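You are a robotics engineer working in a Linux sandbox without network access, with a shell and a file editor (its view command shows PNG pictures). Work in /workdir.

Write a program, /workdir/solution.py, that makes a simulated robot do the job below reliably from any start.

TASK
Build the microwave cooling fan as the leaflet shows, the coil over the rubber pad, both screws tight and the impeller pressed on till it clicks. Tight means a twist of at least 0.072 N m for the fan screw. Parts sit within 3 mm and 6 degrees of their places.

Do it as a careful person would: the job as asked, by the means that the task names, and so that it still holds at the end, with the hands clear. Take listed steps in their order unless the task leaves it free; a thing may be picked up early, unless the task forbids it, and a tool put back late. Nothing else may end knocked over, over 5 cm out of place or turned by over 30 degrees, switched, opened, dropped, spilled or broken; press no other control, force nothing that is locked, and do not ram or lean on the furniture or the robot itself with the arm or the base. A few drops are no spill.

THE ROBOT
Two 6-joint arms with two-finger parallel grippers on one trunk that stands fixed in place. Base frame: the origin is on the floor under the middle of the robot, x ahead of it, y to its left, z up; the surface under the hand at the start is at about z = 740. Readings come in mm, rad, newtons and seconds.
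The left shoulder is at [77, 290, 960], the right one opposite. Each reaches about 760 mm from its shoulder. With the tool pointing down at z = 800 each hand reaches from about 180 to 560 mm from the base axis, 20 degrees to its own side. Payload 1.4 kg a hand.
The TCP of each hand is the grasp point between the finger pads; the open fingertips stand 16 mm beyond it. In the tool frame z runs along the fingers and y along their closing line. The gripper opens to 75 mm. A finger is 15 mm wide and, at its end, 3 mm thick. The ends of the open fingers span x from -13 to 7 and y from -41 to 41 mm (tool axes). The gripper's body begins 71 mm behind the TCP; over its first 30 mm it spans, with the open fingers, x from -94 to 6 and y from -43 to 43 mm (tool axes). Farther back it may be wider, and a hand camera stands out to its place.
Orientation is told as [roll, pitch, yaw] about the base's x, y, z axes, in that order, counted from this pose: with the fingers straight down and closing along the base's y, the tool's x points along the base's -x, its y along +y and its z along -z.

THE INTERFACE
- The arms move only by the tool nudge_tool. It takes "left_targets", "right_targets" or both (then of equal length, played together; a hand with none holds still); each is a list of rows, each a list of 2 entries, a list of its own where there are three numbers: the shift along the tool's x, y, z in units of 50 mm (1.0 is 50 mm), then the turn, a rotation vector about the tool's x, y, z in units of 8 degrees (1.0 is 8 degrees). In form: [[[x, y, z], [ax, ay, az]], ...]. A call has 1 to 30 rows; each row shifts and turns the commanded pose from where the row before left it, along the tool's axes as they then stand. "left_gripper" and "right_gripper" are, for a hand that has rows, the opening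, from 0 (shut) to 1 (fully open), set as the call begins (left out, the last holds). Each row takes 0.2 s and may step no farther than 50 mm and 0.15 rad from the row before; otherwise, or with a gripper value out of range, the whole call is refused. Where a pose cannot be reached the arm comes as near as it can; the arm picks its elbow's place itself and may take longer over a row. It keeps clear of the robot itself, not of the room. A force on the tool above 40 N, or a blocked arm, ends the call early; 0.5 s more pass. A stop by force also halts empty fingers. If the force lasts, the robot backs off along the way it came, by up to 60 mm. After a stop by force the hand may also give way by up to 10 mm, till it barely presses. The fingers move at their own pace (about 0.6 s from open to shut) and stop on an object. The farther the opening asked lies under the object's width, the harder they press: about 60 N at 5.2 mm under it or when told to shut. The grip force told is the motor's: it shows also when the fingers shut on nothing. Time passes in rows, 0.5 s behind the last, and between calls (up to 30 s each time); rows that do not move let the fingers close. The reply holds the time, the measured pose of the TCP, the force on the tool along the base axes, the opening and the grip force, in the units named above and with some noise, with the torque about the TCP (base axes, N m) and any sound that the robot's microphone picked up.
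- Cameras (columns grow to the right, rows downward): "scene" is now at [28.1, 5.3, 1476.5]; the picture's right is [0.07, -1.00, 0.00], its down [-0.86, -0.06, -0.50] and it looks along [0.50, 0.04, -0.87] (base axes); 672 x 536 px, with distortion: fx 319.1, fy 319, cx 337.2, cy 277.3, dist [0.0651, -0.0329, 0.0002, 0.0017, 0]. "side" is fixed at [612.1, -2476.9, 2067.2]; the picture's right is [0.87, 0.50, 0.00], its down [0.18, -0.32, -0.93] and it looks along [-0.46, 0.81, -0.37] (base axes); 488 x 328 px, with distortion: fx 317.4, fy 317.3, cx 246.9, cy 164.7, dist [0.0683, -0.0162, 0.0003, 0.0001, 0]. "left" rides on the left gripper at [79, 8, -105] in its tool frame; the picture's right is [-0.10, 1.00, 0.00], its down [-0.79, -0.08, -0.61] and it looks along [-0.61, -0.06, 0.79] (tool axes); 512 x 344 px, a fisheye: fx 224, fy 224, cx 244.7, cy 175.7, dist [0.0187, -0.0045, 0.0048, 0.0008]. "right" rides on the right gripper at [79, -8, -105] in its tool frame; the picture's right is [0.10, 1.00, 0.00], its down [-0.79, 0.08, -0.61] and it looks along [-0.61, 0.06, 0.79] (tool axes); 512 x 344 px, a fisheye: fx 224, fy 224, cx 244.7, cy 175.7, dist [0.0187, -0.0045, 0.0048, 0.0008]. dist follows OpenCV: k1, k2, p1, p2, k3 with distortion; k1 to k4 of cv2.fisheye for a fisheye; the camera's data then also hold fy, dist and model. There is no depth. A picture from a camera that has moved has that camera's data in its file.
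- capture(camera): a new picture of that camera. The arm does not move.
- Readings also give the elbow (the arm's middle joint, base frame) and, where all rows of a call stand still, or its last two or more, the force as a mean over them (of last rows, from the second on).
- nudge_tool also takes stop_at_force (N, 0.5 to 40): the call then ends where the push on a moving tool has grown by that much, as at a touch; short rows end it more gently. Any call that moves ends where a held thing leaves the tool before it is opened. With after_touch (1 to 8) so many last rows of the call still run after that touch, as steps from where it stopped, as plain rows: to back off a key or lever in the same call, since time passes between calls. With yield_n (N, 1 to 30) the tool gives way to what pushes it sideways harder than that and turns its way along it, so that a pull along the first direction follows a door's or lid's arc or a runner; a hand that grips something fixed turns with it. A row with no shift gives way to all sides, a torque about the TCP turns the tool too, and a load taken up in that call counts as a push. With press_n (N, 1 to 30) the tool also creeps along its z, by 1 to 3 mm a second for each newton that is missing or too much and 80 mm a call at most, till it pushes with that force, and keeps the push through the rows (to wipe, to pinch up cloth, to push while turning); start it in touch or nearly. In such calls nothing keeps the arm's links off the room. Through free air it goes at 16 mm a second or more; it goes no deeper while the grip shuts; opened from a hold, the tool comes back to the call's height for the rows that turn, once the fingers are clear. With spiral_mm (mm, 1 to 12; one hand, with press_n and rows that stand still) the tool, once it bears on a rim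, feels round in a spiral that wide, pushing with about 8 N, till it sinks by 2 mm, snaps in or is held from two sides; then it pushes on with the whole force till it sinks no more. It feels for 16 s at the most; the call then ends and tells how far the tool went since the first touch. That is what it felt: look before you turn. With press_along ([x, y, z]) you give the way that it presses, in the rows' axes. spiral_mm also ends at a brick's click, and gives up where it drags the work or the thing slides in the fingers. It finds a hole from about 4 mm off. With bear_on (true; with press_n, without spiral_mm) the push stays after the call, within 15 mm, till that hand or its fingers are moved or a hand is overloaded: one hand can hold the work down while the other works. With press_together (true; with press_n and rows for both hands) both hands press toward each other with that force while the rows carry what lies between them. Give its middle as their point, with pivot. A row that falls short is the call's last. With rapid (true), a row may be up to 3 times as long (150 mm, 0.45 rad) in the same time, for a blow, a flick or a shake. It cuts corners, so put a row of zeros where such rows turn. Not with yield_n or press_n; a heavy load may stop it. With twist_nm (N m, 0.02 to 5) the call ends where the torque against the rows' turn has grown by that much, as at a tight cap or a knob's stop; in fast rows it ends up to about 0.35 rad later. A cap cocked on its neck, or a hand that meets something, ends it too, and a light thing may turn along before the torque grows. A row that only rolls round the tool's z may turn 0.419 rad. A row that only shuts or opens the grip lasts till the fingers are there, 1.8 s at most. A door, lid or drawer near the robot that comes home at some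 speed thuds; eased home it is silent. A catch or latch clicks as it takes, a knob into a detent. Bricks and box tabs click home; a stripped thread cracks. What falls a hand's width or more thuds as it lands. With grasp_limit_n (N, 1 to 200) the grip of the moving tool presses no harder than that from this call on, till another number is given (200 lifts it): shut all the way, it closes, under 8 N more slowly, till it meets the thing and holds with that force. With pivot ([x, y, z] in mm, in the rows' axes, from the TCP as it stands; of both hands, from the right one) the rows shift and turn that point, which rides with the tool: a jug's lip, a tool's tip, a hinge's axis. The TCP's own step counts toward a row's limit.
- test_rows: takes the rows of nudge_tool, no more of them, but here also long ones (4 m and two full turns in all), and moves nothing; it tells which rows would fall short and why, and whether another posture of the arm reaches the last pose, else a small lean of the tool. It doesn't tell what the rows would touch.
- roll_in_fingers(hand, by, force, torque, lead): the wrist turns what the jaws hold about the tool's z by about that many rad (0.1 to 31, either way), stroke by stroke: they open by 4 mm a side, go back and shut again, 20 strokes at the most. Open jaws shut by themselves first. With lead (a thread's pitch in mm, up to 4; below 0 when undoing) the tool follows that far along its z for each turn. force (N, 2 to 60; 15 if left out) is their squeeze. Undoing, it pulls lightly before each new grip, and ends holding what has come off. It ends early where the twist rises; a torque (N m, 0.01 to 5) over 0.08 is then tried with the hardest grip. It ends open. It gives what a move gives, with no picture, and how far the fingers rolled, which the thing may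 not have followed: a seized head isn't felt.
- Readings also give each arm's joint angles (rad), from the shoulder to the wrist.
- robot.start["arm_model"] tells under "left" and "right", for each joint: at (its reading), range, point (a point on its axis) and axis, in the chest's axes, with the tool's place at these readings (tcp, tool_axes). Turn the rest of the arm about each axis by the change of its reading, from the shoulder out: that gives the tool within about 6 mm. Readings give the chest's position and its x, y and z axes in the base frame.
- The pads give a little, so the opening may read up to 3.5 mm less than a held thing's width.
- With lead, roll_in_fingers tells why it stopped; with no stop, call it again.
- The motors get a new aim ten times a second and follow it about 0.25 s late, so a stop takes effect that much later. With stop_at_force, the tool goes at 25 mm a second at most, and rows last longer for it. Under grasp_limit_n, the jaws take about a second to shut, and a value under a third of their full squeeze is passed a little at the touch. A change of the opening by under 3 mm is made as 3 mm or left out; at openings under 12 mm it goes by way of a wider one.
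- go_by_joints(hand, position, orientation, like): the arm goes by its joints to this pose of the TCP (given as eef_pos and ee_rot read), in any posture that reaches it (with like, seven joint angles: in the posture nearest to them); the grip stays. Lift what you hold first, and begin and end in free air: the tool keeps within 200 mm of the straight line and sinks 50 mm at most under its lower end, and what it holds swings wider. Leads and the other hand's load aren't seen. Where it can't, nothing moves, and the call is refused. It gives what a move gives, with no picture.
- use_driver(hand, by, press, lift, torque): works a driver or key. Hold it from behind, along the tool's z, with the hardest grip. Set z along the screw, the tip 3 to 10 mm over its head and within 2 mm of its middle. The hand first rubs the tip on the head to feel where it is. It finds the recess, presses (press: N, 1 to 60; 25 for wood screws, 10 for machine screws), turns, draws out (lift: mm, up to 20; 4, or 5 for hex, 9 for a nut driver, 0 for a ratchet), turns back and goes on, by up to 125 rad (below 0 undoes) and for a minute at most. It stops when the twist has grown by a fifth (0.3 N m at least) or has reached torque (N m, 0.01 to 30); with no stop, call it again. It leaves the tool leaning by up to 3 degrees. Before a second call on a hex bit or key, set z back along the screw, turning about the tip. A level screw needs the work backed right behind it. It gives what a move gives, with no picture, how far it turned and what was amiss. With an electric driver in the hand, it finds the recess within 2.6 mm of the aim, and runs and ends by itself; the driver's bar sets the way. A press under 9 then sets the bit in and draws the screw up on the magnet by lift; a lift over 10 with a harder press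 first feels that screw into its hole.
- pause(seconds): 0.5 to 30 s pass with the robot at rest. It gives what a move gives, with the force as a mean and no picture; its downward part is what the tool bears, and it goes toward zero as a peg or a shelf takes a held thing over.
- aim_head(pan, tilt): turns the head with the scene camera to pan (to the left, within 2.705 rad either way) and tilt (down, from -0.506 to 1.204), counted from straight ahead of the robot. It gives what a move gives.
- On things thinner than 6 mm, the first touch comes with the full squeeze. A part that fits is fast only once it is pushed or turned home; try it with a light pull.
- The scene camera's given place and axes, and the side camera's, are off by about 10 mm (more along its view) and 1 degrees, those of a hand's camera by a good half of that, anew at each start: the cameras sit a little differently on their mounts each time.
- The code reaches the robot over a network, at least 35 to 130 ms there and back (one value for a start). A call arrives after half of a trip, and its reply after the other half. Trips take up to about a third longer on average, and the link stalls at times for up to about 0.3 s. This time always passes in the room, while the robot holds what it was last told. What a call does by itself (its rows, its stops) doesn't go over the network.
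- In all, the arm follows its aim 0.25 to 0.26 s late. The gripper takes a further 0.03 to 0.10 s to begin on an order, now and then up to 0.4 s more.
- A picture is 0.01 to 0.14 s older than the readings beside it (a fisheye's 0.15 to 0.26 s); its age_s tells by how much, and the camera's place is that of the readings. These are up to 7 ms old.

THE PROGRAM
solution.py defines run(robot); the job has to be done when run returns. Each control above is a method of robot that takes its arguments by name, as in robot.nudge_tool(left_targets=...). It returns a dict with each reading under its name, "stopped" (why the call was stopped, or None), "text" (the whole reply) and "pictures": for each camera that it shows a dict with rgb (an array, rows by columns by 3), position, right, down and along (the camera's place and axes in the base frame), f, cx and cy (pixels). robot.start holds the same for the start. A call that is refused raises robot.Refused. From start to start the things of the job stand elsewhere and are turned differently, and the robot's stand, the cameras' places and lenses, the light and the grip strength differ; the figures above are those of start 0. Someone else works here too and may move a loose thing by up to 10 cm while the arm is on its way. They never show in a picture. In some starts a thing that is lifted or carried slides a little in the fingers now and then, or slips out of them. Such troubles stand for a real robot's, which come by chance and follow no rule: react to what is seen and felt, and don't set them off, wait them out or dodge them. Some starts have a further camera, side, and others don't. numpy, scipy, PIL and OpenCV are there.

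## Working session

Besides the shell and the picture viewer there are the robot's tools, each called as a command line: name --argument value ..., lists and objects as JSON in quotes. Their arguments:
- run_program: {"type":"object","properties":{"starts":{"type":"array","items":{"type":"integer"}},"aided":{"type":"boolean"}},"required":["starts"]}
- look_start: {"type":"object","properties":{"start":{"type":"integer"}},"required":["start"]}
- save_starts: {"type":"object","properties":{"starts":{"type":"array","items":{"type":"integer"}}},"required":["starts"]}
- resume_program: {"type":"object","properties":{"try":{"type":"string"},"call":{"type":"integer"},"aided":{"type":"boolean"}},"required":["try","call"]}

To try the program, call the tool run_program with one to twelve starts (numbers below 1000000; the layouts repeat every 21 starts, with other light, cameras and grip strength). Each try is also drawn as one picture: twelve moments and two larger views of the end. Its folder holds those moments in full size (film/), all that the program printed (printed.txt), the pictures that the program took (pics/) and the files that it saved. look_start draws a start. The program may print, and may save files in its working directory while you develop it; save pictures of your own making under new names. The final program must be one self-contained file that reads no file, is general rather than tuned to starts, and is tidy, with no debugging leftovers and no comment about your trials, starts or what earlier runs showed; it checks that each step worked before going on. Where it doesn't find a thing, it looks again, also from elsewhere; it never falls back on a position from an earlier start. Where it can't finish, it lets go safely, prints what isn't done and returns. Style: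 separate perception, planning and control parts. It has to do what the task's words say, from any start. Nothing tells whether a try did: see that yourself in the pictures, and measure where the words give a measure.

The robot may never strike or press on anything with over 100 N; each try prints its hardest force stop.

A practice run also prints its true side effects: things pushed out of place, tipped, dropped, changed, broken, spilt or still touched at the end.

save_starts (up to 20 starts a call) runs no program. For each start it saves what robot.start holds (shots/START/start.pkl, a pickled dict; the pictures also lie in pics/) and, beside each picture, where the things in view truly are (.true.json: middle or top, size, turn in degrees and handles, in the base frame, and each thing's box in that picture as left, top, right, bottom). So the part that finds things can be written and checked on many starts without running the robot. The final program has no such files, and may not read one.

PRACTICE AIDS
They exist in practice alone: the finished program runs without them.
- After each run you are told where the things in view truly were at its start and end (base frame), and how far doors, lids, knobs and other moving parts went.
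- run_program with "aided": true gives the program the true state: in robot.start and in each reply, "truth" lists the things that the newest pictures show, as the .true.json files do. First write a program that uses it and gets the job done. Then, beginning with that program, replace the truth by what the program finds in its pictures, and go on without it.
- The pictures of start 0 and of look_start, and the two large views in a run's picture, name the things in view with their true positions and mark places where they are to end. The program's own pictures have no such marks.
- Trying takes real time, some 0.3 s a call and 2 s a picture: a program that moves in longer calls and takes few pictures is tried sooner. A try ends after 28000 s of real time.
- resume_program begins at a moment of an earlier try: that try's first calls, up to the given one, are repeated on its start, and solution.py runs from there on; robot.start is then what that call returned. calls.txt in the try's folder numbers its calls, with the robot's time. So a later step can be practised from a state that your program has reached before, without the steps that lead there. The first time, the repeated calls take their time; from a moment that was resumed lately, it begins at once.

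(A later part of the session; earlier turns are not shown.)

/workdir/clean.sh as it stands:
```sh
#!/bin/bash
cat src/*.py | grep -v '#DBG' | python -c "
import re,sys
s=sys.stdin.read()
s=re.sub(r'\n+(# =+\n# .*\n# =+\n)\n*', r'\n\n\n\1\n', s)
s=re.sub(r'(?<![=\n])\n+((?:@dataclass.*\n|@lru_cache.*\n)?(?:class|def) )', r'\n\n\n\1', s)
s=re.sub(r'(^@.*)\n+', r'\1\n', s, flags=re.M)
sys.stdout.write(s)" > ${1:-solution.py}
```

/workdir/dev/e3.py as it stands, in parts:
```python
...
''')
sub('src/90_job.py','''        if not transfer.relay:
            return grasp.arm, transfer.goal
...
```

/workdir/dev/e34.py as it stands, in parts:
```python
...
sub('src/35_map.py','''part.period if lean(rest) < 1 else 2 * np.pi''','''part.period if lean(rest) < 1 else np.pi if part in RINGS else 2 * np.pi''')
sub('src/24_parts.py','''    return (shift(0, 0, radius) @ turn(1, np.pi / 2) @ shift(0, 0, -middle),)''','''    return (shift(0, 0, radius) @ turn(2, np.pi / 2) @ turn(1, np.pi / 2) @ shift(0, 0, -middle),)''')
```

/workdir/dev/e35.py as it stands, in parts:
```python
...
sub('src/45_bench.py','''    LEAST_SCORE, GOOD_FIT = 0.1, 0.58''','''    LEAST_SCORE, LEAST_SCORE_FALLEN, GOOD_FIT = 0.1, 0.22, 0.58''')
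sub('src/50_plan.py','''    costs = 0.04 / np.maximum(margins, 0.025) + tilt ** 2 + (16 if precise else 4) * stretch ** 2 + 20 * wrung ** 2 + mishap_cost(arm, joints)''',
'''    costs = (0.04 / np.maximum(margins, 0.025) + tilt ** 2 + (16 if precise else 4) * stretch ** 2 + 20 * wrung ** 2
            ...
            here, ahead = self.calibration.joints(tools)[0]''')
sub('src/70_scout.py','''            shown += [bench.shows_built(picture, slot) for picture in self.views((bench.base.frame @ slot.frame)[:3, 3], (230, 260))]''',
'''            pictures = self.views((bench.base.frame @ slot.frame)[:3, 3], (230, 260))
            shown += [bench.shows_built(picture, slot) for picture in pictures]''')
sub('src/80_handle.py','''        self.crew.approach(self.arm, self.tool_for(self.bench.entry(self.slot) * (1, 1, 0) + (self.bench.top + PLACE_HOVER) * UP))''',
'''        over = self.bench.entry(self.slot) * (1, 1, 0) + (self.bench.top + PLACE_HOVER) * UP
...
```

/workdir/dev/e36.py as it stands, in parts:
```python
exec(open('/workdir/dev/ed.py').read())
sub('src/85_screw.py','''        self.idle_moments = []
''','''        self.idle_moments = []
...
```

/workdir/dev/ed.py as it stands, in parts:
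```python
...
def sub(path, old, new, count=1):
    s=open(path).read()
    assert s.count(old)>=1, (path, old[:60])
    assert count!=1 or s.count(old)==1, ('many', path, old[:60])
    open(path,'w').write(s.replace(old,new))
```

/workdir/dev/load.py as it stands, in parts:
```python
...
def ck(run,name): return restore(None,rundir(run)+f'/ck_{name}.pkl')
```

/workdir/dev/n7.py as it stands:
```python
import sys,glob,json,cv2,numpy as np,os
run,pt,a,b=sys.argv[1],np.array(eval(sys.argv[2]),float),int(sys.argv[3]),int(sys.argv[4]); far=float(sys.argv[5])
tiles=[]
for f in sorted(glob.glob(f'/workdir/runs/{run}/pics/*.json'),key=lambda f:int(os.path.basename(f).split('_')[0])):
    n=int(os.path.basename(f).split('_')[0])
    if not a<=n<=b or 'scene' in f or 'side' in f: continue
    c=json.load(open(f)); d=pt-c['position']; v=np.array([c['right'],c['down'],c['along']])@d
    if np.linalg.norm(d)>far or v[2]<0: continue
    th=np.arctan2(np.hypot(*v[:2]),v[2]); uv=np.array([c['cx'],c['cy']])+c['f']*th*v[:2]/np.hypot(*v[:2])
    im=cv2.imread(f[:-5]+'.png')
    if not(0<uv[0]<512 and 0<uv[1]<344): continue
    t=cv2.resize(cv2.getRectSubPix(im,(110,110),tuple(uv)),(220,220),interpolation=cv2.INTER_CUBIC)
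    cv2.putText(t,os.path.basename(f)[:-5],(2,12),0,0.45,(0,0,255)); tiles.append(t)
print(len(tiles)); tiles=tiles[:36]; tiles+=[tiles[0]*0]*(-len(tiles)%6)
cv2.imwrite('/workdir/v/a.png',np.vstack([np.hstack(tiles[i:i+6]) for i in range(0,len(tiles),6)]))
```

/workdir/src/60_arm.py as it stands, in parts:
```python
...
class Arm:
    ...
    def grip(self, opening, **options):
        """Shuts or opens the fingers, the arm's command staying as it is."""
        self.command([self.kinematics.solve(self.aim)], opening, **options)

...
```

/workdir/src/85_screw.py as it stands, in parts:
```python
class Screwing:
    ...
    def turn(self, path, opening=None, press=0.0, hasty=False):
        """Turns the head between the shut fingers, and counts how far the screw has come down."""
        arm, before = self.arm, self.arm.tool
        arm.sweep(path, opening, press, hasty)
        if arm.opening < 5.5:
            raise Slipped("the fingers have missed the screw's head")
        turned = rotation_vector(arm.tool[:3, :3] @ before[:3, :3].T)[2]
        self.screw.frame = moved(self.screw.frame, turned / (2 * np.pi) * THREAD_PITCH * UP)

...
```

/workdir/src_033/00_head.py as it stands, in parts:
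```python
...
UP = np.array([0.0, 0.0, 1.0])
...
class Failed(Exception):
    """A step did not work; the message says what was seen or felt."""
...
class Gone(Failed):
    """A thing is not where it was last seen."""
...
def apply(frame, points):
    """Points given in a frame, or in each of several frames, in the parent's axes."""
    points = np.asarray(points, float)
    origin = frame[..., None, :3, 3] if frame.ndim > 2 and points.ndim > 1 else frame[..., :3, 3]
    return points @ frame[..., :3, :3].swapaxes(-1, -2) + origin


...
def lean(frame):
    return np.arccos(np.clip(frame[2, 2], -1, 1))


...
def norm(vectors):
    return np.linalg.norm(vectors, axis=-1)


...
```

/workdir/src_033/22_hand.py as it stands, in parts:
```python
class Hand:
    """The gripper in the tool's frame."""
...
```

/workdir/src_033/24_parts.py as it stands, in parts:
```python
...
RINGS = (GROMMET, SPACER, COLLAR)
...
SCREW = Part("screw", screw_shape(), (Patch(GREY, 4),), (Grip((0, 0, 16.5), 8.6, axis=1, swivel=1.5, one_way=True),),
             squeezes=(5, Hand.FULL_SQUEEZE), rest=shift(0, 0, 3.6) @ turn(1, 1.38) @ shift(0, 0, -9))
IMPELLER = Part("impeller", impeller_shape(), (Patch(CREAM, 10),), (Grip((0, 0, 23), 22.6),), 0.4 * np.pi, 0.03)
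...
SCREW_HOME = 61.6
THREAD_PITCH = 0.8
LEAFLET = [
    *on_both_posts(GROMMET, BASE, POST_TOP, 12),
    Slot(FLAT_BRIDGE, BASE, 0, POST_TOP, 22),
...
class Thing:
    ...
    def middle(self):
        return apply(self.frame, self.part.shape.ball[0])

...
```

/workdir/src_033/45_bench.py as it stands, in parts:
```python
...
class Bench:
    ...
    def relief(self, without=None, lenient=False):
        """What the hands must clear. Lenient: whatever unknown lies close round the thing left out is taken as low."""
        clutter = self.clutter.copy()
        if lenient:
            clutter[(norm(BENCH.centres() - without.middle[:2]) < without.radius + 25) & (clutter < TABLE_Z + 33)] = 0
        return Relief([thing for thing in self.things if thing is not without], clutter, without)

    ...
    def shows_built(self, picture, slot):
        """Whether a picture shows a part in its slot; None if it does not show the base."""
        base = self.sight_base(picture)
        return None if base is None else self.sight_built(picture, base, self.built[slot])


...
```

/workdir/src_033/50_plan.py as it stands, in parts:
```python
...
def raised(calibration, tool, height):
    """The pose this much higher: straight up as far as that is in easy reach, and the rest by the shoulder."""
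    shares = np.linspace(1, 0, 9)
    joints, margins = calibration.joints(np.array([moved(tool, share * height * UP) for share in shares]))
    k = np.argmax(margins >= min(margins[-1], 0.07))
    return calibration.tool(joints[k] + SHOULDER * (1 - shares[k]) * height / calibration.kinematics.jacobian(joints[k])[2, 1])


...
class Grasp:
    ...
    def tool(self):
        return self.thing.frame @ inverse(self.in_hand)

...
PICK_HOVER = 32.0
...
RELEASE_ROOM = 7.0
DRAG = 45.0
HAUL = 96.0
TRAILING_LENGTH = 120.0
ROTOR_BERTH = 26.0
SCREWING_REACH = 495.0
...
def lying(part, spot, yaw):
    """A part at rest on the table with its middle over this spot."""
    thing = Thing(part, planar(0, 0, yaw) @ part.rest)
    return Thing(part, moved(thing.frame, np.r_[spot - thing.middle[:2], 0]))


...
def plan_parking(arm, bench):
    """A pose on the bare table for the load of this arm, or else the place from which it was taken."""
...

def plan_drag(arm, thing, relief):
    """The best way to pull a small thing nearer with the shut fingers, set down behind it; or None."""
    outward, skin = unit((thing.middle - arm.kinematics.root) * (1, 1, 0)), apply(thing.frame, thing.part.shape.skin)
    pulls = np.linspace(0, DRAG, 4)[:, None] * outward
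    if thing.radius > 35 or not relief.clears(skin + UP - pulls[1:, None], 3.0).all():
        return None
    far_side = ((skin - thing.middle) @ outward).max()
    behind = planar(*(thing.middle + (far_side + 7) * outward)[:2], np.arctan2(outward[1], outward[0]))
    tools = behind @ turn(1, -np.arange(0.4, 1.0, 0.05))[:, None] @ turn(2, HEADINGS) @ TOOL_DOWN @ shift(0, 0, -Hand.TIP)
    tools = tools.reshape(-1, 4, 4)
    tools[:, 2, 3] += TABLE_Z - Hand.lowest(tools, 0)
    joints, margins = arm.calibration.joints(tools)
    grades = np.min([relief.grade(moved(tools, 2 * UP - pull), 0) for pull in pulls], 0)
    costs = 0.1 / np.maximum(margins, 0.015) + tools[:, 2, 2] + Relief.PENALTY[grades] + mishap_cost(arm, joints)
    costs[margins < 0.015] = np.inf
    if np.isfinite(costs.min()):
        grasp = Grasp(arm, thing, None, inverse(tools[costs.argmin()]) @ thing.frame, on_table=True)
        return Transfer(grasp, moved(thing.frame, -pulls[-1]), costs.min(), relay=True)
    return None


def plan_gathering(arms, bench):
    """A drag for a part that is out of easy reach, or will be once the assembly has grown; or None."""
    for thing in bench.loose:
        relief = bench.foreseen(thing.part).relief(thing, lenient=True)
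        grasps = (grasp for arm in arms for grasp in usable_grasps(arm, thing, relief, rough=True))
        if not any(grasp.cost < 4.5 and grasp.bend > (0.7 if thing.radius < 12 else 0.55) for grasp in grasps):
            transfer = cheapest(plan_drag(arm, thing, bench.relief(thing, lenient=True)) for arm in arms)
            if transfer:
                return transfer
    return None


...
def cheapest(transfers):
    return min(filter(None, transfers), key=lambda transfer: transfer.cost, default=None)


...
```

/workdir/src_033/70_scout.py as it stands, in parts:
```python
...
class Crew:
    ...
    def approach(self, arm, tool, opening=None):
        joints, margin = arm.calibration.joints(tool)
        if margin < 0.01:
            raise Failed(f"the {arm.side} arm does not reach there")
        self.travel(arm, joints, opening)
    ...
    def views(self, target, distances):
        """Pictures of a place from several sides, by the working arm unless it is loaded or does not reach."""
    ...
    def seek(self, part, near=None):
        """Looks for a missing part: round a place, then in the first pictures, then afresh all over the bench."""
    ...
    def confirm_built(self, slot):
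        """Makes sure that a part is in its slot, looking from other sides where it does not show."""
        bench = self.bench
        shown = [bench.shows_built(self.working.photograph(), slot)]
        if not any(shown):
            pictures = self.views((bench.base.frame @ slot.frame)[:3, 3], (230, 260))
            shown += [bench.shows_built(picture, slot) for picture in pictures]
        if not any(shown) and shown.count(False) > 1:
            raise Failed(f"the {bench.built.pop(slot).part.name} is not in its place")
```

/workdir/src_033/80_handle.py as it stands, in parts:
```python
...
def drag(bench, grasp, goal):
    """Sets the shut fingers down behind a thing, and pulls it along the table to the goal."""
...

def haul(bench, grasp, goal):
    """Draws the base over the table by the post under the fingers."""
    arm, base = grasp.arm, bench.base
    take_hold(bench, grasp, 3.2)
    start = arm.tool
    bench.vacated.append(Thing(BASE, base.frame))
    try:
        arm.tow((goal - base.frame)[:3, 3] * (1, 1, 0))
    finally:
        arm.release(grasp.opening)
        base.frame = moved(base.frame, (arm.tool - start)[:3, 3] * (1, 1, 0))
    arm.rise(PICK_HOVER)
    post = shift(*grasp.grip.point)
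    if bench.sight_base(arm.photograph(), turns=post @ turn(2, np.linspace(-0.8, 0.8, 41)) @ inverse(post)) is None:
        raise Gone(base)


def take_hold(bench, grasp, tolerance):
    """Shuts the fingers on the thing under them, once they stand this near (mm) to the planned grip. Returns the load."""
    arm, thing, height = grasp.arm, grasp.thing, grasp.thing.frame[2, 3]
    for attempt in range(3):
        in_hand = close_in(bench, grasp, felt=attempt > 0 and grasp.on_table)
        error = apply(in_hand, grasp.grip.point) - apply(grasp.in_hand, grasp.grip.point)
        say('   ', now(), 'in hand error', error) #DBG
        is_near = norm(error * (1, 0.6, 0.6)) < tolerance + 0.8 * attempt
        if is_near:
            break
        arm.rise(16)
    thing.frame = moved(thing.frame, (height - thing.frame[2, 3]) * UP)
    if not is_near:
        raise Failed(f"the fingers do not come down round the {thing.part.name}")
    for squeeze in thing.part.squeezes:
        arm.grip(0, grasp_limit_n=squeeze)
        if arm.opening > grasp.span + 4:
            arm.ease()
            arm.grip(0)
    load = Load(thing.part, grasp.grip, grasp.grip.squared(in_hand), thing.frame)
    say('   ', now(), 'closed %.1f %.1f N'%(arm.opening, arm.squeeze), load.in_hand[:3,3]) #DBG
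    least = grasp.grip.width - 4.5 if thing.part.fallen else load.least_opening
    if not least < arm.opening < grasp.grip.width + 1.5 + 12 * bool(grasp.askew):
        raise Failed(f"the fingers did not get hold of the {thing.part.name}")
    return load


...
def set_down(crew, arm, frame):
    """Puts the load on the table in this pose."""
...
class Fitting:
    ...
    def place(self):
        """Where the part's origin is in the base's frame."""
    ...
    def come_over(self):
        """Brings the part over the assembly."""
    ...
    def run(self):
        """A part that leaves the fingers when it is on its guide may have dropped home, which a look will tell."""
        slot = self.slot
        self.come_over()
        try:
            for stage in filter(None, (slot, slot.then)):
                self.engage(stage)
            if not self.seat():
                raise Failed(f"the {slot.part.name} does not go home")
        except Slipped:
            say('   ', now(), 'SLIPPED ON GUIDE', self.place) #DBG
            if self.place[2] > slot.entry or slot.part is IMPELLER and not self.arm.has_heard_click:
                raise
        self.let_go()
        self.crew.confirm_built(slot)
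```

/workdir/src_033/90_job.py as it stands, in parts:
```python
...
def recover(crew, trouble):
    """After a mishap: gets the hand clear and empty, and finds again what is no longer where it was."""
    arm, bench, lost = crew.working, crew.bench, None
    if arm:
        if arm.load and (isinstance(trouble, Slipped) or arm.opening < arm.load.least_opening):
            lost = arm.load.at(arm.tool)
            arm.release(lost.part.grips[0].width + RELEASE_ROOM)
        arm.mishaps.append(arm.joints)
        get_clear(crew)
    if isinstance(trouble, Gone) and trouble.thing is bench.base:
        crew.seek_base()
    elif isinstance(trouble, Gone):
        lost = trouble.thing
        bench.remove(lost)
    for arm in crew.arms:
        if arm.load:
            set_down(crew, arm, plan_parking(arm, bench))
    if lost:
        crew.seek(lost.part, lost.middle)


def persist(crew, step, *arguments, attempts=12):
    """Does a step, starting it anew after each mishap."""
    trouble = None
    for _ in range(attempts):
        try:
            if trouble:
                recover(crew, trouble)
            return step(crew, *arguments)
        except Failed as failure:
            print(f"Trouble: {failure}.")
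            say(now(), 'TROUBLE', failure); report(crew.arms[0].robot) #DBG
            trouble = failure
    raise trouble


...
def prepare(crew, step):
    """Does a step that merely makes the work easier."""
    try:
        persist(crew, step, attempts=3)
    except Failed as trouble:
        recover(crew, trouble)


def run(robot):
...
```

View /workdir/v/a.png

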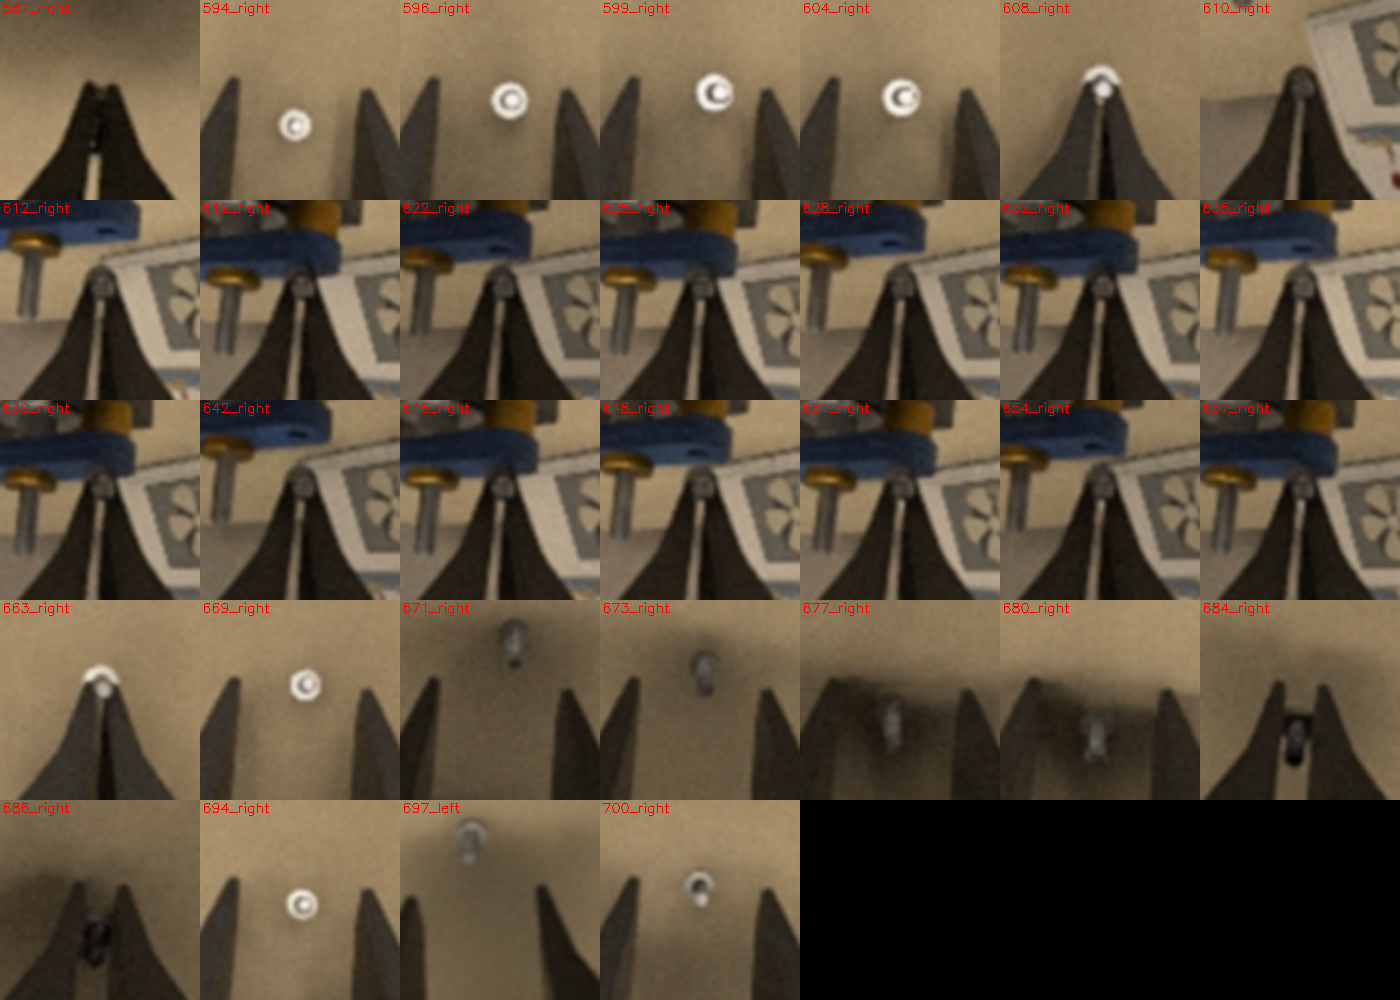

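```bash
cd /workdir; for f in runs/02[6-9]_*/say.txt runs/031_*/say.txt; do grep -E "PLAN|closed|TROUBLE" $f | grep -A1 -E "closed [23]\.[0-9]" | cut -c1-75 | paste -sd' ' | sed "s|^|${f:5:12} |" | grep closed | cut -c1-330; done; cat > dev/e37.py <<'E'
exec(open('/workdir/dev/ed.py').read())
sub('src/50_plan.py','''def plan_drag(arm, thing, relief):''','''def plan_drag(arm, thing, relief, length=DRAG):''')
sub('src/50_plan.py','''np.linspace(0, DRAG, 4)''','''np.linspace(0, length, 4)''')
sub('src/50_plan.py','''DRAG = 45.0
''','''DRAG = 45.0
BRUSH = 24.0
NEAREST_BRUSH = 265.0
''')
sub('src/50_plan.py','''def plan_gathering(''','''def plan_brushing(arms, bench, place):
    """A short drag that brushes over a screw at this place, should it stand on its head; or None."""
    screws = [thing for thing in bench.loose if thing.part is SCREW and norm((thing.middle - place)[:2]) < 16]
    return cheapest(plan_drag(arm, screw, bench.relief(screw, lenient=True), BRUSH)
                    for arm in arms for screw in screws if screw.middle[0] > NEAREST_BRUSH)


def plan_gathering(''')
sub('src/80_handle.py','''def haul(bench''','''def brush_over(crew, place):
    """A screw that has given trouble here may stand on its head. The slanting fingers lay it down."""
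    transfer = plan_brushing(crew.arms, crew.bench, place)
    if transfer:
        grasp = transfer.grasp
        crew.approach(grasp.arm, raised(grasp.arm.calibration, grasp.tool, PICK_HOVER), grasp.opening)
        drag(crew.bench, grasp, transfer.goal)


def haul(bench''')
sub('src/80_handle.py','''    least = grasp.grip.width - 4.5''','''    if thing.part is SCREW and load.least_opening < arm.opening < HEAD_HELD:
        raise Gone(thing)
    least = grasp.grip.width - 4.5''')
sub('src/24_parts.py','''THREAD_PITCH = 0.8
''','''THREAD_PITCH = 0.8
HEAD_HELD = 5.5
''')
sub('src/85_screw.py','''arm.opening < 5.5''','''arm.opening < HEAD_HELD''')
sub('src/90_job.py','''            set_down(crew, arm, plan_parking(arm, bench))
    if lost:
        crew.seek(lost.part, lost.middle)
''','''            set_down(crew, arm, plan_parking(arm, bench))
            if bench.loose[-1].part is SCREW:
                brush_over(crew, bench.loose[-1].middle)
    if lost:
        crew.seek(lost.part, lost.middle)
        if lost.part is SCREW:
            brush_over(crew, lost.middle)
''')
sub('src/90_job.py','''attempts=12''','''attempts=15''')
sub('src/80_handle.py','''        """A part that leaves the fingers when it is on its guide may have dropped home, which a look will tell."""
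        slot = self.slot
        self.come_over()
        try:
''','''        """A part that leaves the fingers on its guide, or a ring just over it, may have dropped home: a look will tell."""
        slot = self.slot
        try:
            self.come_over()
''')
sub('src/80_handle.py','''            if self.place[2] > slot.entry or slot.part is IMPELLER and not self.arm.has_heard_click:
''','''            is_guided = norm(self.aside) < 12 and (slot.part in RINGS or self.place[2] < slot.entry)
            if not is_guided or slot.part is IMPELLER and not self.arm.has_heard_click:
''')
sub('src/70_scout.py','''        bench = self.bench
        shown = [''','''        bench, place = self.bench, (self.bench.base.frame @ slot.frame)[:3, 3]
        shown = [''')
sub('src/70_scout.py','''            pictures = self.views((bench.base.frame @ slot.frame)[:3, 3], (230, 260))
            shown += [bench.shows_built(picture, slot) for picture in pictures]''','''            shown += [bench.shows_built(picture, slot) for picture in self.views(place, (230, 260))]''')
sub('src/70_scout.py','''            raise Failed(f"the {bench.built.pop(slot).part.name} is not in its place")''','''            del bench.built[slot]
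            self.seek(slot.part, place)
            raise Failed(f"the {slot.part.name} is not in its place")''')
E
python dev/e37.py; ./build.sh dev/rec.py dev/r5.py; cat > dev/t32.py <<'E'
exec(open('/workdir/dev/load.py').read())
import time
crew=ck('031_start366','1'); b=crew.bench
g=[t for t in b.loose if t.part is SCREW][0]
for xy in ((349,-90),(300,-120),(555,-100),(280,-200)):
    g.frame=lying(SCREW,np.array(xy,float),1.0).frame
    t=plan_brushing(crew.arms,b,g.middle+3)
    print(xy,t and (t.cost,t.grasp.arm.side,'tilt %.2f'%(np.pi-lean(t.grasp.tool)),t.grasp.tool[:3,:3].round(2).T.tolist(),(apply(t.grasp.tool,Hand.TIP*UP)-g.middle).round(1),t.goal[:3,3].round()))
E
python dev/t32.py
```

```text
026_start233     [750] closed 2.4 56.2 N [ 9.95 -0.   13.45] [758] PLAN screw right  cost 1.5 [384.07 -88.64 743.58] tilt 0.60 0.78 J6 -
026_start242     [424] closed 2.6 51.2 N [-15.65  -0.    19.19] [432] PLAN screw left  cost 1.4 [449.94  -0.09 743.58] tilt 0.60 0.78 J6 1.
026_start245     [475] closed 2.6 53.4 N [ 9.24 -0.   12.96] [483] PLAN screw right  cost 2.0 [372.3  -70.26 743.58] tilt 0.60 0.78 J6 1
026_start249     [743] closed 2.6 53.1 N [ 9.96  0.   13.06] [751] PLAN screw left  cost 1.8 [402.46  87.97 743.58] tilt 0.60 0.78 J6 -1
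026_start250     [482] closed 2.4 54.2 N [11.66 -0.   12.14] [490] PLAN screw left  cost 1.3 [383.49  98.88 743.58] tilt 0.60 0.78 J6 -1
027_start294     [460] closed 2.4 60.3 N [13.61 -0.    8.55] [468] PLAN screw right  cost 1.8 [337.56  -0.48 743.58] tilt 0.60 0.78 J6 -
027_start296     [519] closed 2.4 56.3 N [ 9.9  -0.   12.61] [527] PLAN screw right  cost 1.5 [384.   -93.42 743.58] tilt 0.60 0.78 J6 -
027_start308     [421] closed 2.7 53.0 N [13.18 -0.   10.17] [429] PLAN screw right  cost 2.1 [315.65 -36.6  743.58] tilt 0.60 0.78 J6 -
027_start312     [571] closed 2.5 53.5 N [ 9.28  0.   14.42] [579] PLAN screw left  cost 1.5 [403.39  85.03 743.58] tilt 0.60 0.78 J6 -1
028_start323     [519] closed 3.6 9.3 N [-8.45  0.   28.15] [527] PLAN screw left  cost 1.5 [ 361.54 -113.31  743.58] tilt 0.60 0.78 J6
029_start336     [467] closed 2.7 21.6 N [10.95 -0.   10.96] [475] PLAN screw left  cost 1.8 [337.79  -4.46 743.58] tilt 0.60 0.78 J6 -1
029_start350     [482] closed 2.9 25.7 N [13.07 -0.   10.52] [490] PLAN screw right  cost 2.9 [313.21  24.61 743.58] tilt 0.60 0.78 J6 -
(349, -90) (np.float64(-0.5983320391645317), 'right', 'tilt 0.40', [[0.14, -0.97, -0.19], [-0.94, -0.06, -0.34], [0.32, 0.23, -0.92]], array([13.6,  9.9, -0.5]), array([ 325., -111.,  742.]))
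(300, -120) (np.float64(-0.39576636029518897), 'left', 'tilt 0.40', [[-0.22, 0.9, -0.38], [0.96, 0.27, 0.1], [0.19, -0.34, -0.92]], array([  6.5, -11.5,   0.1]), array([ 283., -106.,  742.]))
(555, -100) None
(280, -200) (np.float64(-0.2504006882705825), 'left', 'tilt 0.40', [[-0.12, 0.92, -0.38], [0.98, 0.17, 0.1], [0.16, -0.36, -0.92]], array([  5.6, -12.7,   0.1]), array([ 266., -185.,  742.]))
```

```bash
cd /workdir; cat > dev/e38.py <<'E'
exec(open('/workdir/dev/ed.py').read())
sub('src/80_handle.py','''    if thing.part is SCREW and load.least_opening < arm.opening < HEAD_HELD:''','''    if thing.part is SCREW and not grasp.askew and load.least_opening < arm.opening < HEAD_HELD:''')
sub('src/50_plan.py','''BRUSH = 24.0
NEAREST_BRUSH = 265.0''','''BRUSH = 34.0
NEAREST_BRUSH = 275.0''')
E
python dev/e38.py; ./clean.sh; python dev/lint.py solution.py; python -c "import solution"; cp -r src src_034; cp solution.py store/clean_034.py; diff store/clean_033.py solution.py
```

```text
UNDEFINED self in top
unused global run
unused member Colour blueness
unused member Colour brightness
unused member Colour redness
unknown attributes set()
longest 128 lines 3142 over130 0
triple blank 0
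666a667
> HEAD_HELD = 5.5
1686a1688,1689
> BRUSH = 34.0
> NEAREST_BRUSH = 275.0
1847c1850
< def plan_drag(arm, thing, relief):
---
> def plan_drag(arm, thing, relief, length=DRAG):
1850c1853
<     pulls = np.linspace(0, DRAG, 4)[:, None] * outward
---
>     pulls = np.linspace(0, length, 4)[:, None] * outward
1867a1871,1877
> def plan_brushing(arms, bench, place):
>     """A short drag that brushes over a screw at this place, should it stand on its head; or None."""
>     screws = [thing for thing in bench.loose if thing.part is SCREW and norm((thing.middle - place)[:2]) < 16]
>     return cheapest(plan_drag(arm, screw, bench.relief(screw, lenient=True), BRUSH)
>                     for arm in arms for screw in screws if screw.middle[0] > NEAREST_BRUSH)
> 
> 
2522c2532
<         bench = self.bench
---
>         bench, place = self.bench, (self.bench.base.frame @ slot.frame)[:3, 3]
2525,2526c2535
<             pictures = self.views((bench.base.frame @ slot.frame)[:3, 3], (230, 260))
<             shown += [bench.shows_built(picture, slot) for picture in pictures]
---
>             shown += [bench.shows_built(picture, slot) for picture in self.views(place, (230, 260))]
2528c2537,2539
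<             raise Failed(f"the {bench.built.pop(slot).part.name} is not in its place")
---
>             del bench.built[slot]
>             self.seek(slot.part, place)
>             raise Failed(f"the {slot.part.name} is not in its place")
2559a2571,2579
> def brush_over(crew, place):
>     """A screw that has given trouble here may stand on its head. The slanting fingers lay it down."""
>     transfer = plan_brushing(crew.arms, crew.bench, place)
>     if transfer:
>         grasp = transfer.grasp
>         crew.approach(grasp.arm, raised(grasp.arm.calibration, grasp.tool, PICK_HOVER), grasp.opening)
>         drag(crew.bench, grasp, transfer.goal)
> 
> 
2595a2616,2617
>     if thing.part is SCREW and not grasp.askew and load.least_opening < arm.opening < HEAD_HELD:
>         raise Gone(thing)
2787c2809
<         """A part that leaves the fingers when it is on its guide may have dropped home, which a look will tell."""
---
>         """A part that leaves the fingers on its guide, or a ring just over it, may have dropped home: a look will tell."""
2789d2810
<         self.come_over()
2790a2812
>             self.come_over()
2796c2818,2819
<             if self.place[2] > slot.entry or slot.part is IMPELLER and not self.arm.has_heard_click:
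---
>             is_guided = norm(self.aside) < 12 and (slot.part in RINGS or self.place[2] < slot.entry)
>             if not is_guided or slot.part is IMPELLER and not self.arm.has_heard_click:
2899c2922
<         if arm.opening < 5.5:
---
>         if arm.opening < HEAD_HELD:
3061a3085,3086
>             if bench.loose[-1].part is SCREW:
>                 brush_over(crew, bench.loose[-1].middle)
3063a3089,3090
>         if lost.part is SCREW:
>             brush_over(crew, lost.middle)
3066c3093
< def persist(crew, step, *arguments, attempts=12):
---
> def persist(crew, step, *arguments, attempts=15):
```

```bash
cd /workdir; cat > dev/e39.py <<'E'
exec(open('/workdir/dev/ed.py').read())
sub('src/90_job.py','''    except Failed as trouble:
        recover(crew, trouble)
''','''    except Failed as trouble:
        with contextlib.suppress(Gone):
            recover(crew, trouble)
''')
E
python dev/e39.py; ./clean.sh; python -c "import solution"; rm -rf src_034; cp -r src src_034; cp solution.py store/clean_034.py
```

```text
(no output)
```

run_program --starts '[402,401,387,385]'

```text
start 402: the program ran to its end; ended at 1589 s after 873 calls; force stops 0; side effects: none; picture: runs/034_start402/film.png
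truly, at the start (base frame, mm): fan base middle [467.0, 5.0, 776.0], turned -104.0 degrees; rubber grommet middle [524.0, -150.0, 745.0], turned 86.0 degrees; brass spacer middle [573.0, 8.0, 745.0], turned -78.0 degrees; rubber grommet middle [421.0, 165.0, 745.0], turned 102.0 degrees; brass spacer middle [309.0, -1.0, 745.0], turned -4.0 degrees; brass spacer middle [490.0, -131.0, 745.0], turned -111.0 degrees; flat bearing bridge middle [386.0, 345.0, 744.0], turned -15.0 degrees; fan rotor middle [618.0, 49.0, 781.0], turned 17.0 degrees; fan stator middle [469.0, 292.0, 758.0], turned -36.0 degrees; blue bearing bridge middle [403.0, -116.0, 746.0], turned -20.0 degrees; thrust collar middle [619.0, -40.0, 745.0], turned -169.0 degrees; fan impeller middle [539.0, -234.0, 753.0], turned -12.0 degrees; fan screw middle [326.0, -118.0, 744.0], turned 144.0 degrees; stator rest middle [486.0, 249.0, 745.0], turned -89.0 degrees; rotor block middle [552.0, 140.0, 749.0], turned -90.0 degrees; fan screw block middle [442.0, -250.0, 748.0], turned -90.0 degrees
truly, at the end (base frame, mm): fan base middle [467.0, 5.0, 776.0], turned -104.0 degrees; rubber grommet middle [459.0, -17.0, 757.0], turned 15.0 degrees; brass spacer middle [459.0, -17.0, 803.0], turned -93.0 degrees; brass spacer middle [459.0, -16.0, 775.0], turned -95.0 degrees; flat bearing bridge middle [464.0, 6.0, 766.0], turned -104.0 degrees; fan rotor middle [464.0, 6.0, 799.0], turned -57.0 degrees; fan stator middle [478.0, 2.0, 789.0], turned -104.0 degrees; blue bearing bridge middle [464.0, 6.0, 814.0], turned -104.0 degrees; thrust collar middle [464.0, 6.0, 825.0], turned 115.0 degrees; fan impeller middle [463.0, 8.0, 844.0], turned 70.0 degrees; fan screw middle [470.0, 27.0, 811.0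], turned 97.0 degrees; fan screw middle [459.0, -17.0, 811.0], turned -178.0 degrees; green screwdriver middle [424.0, -402.0, 755.0], turned 25.0 degrees; fan screw block middle [442.0, -250.0, 748.0], turned -90.0 degrees; stator rest middle [486.0, 249.0, 745.0], turned -89.0 degrees
A screw is tight: under a fresh grip it bears 0.137 N m.
A screw is tight: under a fresh grip it bears 0.101 N m.
Trouble: the collar is not in its place.
The fan is built.

start 401: the program ran to its end; ended at 1543 s after 892 calls; force stops 0; side effects: none; picture: runs/034_start401/film.png
truly, at the start (base frame, mm): fan base middle [528.0, -120.0, 776.0], turned 75.0 degrees; rubber grommet middle [412.0, -14.0, 745.0], turned -179.0 degrees; brass spacer middle [381.0, -130.0, 745.0], turned 8.0 degrees; brass spacer middle [479.0, 84.0, 745.0], turned -156.0 degrees; rubber grommet middle [608.0, 36.0, 745.0], turned 70.0 degrees; brass spacer middle [424.0, -120.0, 745.0], turned 161.0 degrees; flat bearing bridge middle [352.0, 19.0, 744.0], turned -178.0 degrees; fan rotor middle [466.0, 155.0, 781.0], turned 77.0 degrees; fan stator middle [381.0, 238.0, 754.0], turned -5.0 degrees; blue bearing bridge middle [641.0, -70.0, 746.0], turned -64.0 degrees; thrust collar middle [349.0, -39.0, 745.0], turned 50.0 degrees; fan impeller middle [597.0, -295.0, 753.0], turned -63.0 degrees; fan screw middle [407.0, -173.0, 744.0], turned 132.0 degrees; stator rest middle [546.0, 210.0, 745.0], turned -90.0 degrees; fan screw block middle [492.0, -300.0, 748.0], turned -90.0 degrees; rotor block middle [602.0, 90.0, 749.0], turned -90.0 degrees
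truly, at the end (base frame, mm): fan base middle [529.0, -121.0, 776.0], turned 75.0 degrees; rubber grommet middle [525.0, -143.0, 757.0], turned 162.0 degrees; brass spacer middle [538.0, -100.0, 775.0], turned 42.0 degrees; brass spacer middle [525.0, -143.0, 803.0], turned -126.0 degrees; rubber grommet middle [538.0, -100.0, 757.0], turned -49.0 degrees; brass spacer middle [526.0, -144.0, 775.0], turned -19.0 degrees; brass spacer middle [537.0, -100.0, 803.0], turned -167.0 degrees; flat bearing bridge middle [532.0, -121.0, 766.0], turned -105.0 degrees; fan rotor middle [532.0, -121.0, 799.0], turned 119.0 degrees; fan stator middle [518.0, -118.0, 789.0], turned 75.0 degrees; blue bearing bridge middle [532.0, -121.0, 814.0], turned 75.0 degrees; fan impeller middle [530.0, -122.0, 844.0], turned 157.0 degrees; fan screw middle [537.0, -100.0, 811.0], turned 150.0 degrees; fan screw middle [525.0, -143.0, 811.0], turned 82.0 degrees; green screwdriver middle [491.0, -437.0, 755.0], turned -22.0 degrees; fan screw block middle [492.0, -300.0, 748.0], turned -90.0 degrees
A screw is tight: under a fresh grip it bears 0.190 N m.
A screw is tight: under a fresh grip it bears 0.134 N m.
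The fan is built.

start 387: the program ran to its end; ended at 1561 s after 861 calls; force stops 0; side effects: none; picture: runs/034_start387/film.png
truly, at the start (base frame, mm): fan base middle [459.0, 21.0, 776.0], turned -86.0 degrees; rubber grommet middle [490.0, 129.0, 745.0], turned 171.0 degrees; brass spacer middle [314.0, 276.0, 745.0], turned -176.0 degrees; rubber grommet middle [337.0, 379.0, 745.0], turned -160.0 degrees; brass spacer middle [352.0, -34.0, 745.0], turned -118.0 degrees; flat bearing bridge middle [305.0, 24.0, 744.0], turned -74.0 degrees; fan rotor middle [362.0, 181.0, 781.0], turned 172.0 degrees; fan stator middle [411.0, 355.0, 754.0], turned 129.0 degrees; blue bearing bridge middle [310.0, 151.0, 746.0], turned -107.0 degrees; thrust collar middle [370.0, -119.0, 745.0], turned -38.0 degrees; fan impeller middle [564.0, -158.0, 753.0], turned -88.0 degrees; stator rest middle [496.0, 310.0, 745.0], turned -90.0 degrees; rotor block middle [552.0, 190.0, 749.0], turned -90.0 degrees; green screwdriver middle [553.0, -317.0, 755.0], turned 27.0 degrees; fan screw block middle [442.0, -200.0, 748.0], turned -90.0 degrees
truly, at the end (base frame, mm): fan base middle [458.0, 21.0, 776.0], turned -86.0 degrees; rubber grommet middle [454.0, 43.0, 757.0], turned -176.0 degrees; brass spacer middle [457.0, -1.0, 775.0], turned -54.0 degrees; rubber grommet middle [457.0, -1.0, 757.0], turned 9.0 degrees; brass spacer middle [457.0, -1.0, 803.0], turned 163.0 degrees; flat bearing bridge middle [455.0, 21.0, 766.0], turned -86.0 degrees; fan rotor middle [455.0, 21.0, 799.0], turned -47.0 degrees; fan stator middle [470.0, 22.0, 789.0], turned -86.0 degrees; blue bearing bridge middle [455.0, 21.0, 814.0], turned -85.0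 degrees; thrust collar middle [455.0, 21.0, 825.0], turned 64.0 degrees; fan impeller middle [455.0, 19.0, 844.0], turned -151.0 degrees; fan screw middle [454.0, 44.0, 811.0], turned 55.0 degrees; fan screw middle [457.0, -1.0, 811.0], turned -65.0 degrees; stator rest middle [496.0, 310.0, 745.0], turned -90.0 degrees; green screwdriver middle [553.0, -317.0, 755.0], turned 27.0 degrees; fan screw block middle [442.0, -200.0, 748.0], turned -90.0 degrees
Trouble: the flat bridge is not where it was.
Trouble: the screw is not where it was.
Trouble: the screw is not where it was.
A screw is tight: under a fresh grip it bears 0.088 N m.
Trouble: the fingers have missed the screw's head.
A screw is tight: under a fresh grip it bears 0.197 N m.
The fan is built.

start 385: the program ran to its end; ended at 1794 s after 853 calls; force stops 0; side effects: none; picture: runs/034_start385/film.png
truly, at the start (base frame, mm): fan base middle [488.0, -106.0, 776.0], turned 95.0 degrees; rubber grommet middle [518.0, -244.0, 745.0], turned -116.0 degrees; brass spacer middle [474.0, 84.0, 745.0], turned -84.0 degrees; rubber grommet middle [390.0, -90.0, 745.0], turned 137.0 degrees; brass spacer middle [308.0, 100.0, 745.0], turned 110.0 degrees; brass spacer middle [430.0, -273.0, 745.0], turned 56.0 degrees; flat bearing bridge middle [614.0, -100.0, 744.0], turned 164.0 degrees; fan rotor middle [389.0, -204.0, 781.0], turned 107.0 degrees; fan stator middle [323.0, 206.0, 754.0], turned 168.0 degrees; blue bearing bridge middle [380.0, -364.0, 746.0], turned 80.0 degrees; thrust collar middle [298.0, -20.0, 745.0], turned 127.0 degrees; fan impeller middle [569.0, -339.0, 753.0], turned -153.0 degrees; fan screw middle [321.0, -337.0, 743.0], turned -110.0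 degrees; stator rest middle [496.0, 160.0, 745.0], turned -90.0 degrees; fan screw block middle [442.0, -350.0, 748.0], turned -90.0 degrees; rotor block middle [552.0, 40.0, 749.0], turned -90.0 degrees
truly, at the end (base frame, mm): fan base middle [488.0, -106.0, 776.0], turned 95.0 degrees; brass spacer middle [492.0, -128.0, 803.0], turned -29.0 degrees; brass spacer middle [489.0, -83.0, 803.0], turned 59.0 degrees; rubber grommet middle [492.0, -128.0, 757.0], turned -37.0 degrees; brass spacer middle [492.0, -128.0, 775.0], turned 73.0 degrees; flat bearing bridge middle [490.0, -105.0, 766.0], turned -85.0 degrees; fan rotor middle [490.0, -105.0, 798.0], turned -55.0 degrees; fan stator middle [476.0, -107.0, 789.0], turned 95.0 degrees; blue bearing bridge middle [490.0, -105.0, 814.0], turned -87.0 degrees; thrust collar middle [298.0, -20.0, 745.0], turned 127.0 degrees; fan impeller middle [569.0, -339.0, 753.0], turned -153.0 degrees; fan screw middle [493.0, -128.0, 815.0], turned -147.0 degrees; fan screw middle [467.0, -83.0, 801.0], turned 86.0 degrees; green screwdriver middle [364.0, -497.0, 755.0], turned 19.0 degrees; fan screw block middle [442.0, -350.0, 748.0], turned -90.0 degrees; stator rest middle [496.0, 160.0, 745.0], turned -90.0 degrees
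Trouble: the fingers did not get hold of the screw.
Trouble: the screw is not in its place.
Trouble: the screw is not where it was.
Trouble: no screw lies within reach.
Trouble: no screw lies within reach.
Trouble: no screw lies within reach.
Trouble: no screw lies within reach.
Trouble: no screw lies within reach.
Trouble: no screw lies within reach.
Trouble: no screw lies within reach.
Trouble: no screw lies within reach.
Trouble: no screw lies within reach.
Trouble: no screw lies within reach.
Trouble: no screw lies within reach.
Trouble: no screw lies within reach.
Trouble: no screw lies within reach.
Given up, as no screw lies within reach. Not done: fit the screw; tighten a screw; tighten a screw; fit the collar; fit the impeller.
```

```bash
cd /workdir; ls -la --time-style=full-iso runs/034_start*/printed.txt | cut -c30-; python -c "
import time,numpy as np
t=time.time(); s=0
for i in range(5000000): s+=i
print(time.time()-t)"; ps aux --sort=-%cpu | head -4 | cut -c1-150; rm -f v/a.png; python dev/n7.py 034_start385 '(489,-83,812)' 440 640 190
```

```text
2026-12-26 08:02:14.023548957 +0000 runs/034_start385/printed.txt
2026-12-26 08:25:23.775607575 +0000 runs/034_start387/printed.txt
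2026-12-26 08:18:12.015589364 +0000 runs/034_start401/printed.txt
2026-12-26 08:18:20.635589728 +0000 runs/034_start402/printed.txt
0.41143321990966797
USER       PID %CPU %MEM    VSZ   RSS TTY      STAT START   TIME COMMAND
root     13484  0.7  0.0      0     0 ?        I    Dec25   3:57 [kdamond.0]
root         1  0.4  0.3  69092 16168 ?        S<Ll Dec25   6:32 /process_api --firecracker-init --addr 0.0.0.0:2024 --max-ws-buffer-size 32768 --bloc
15
```

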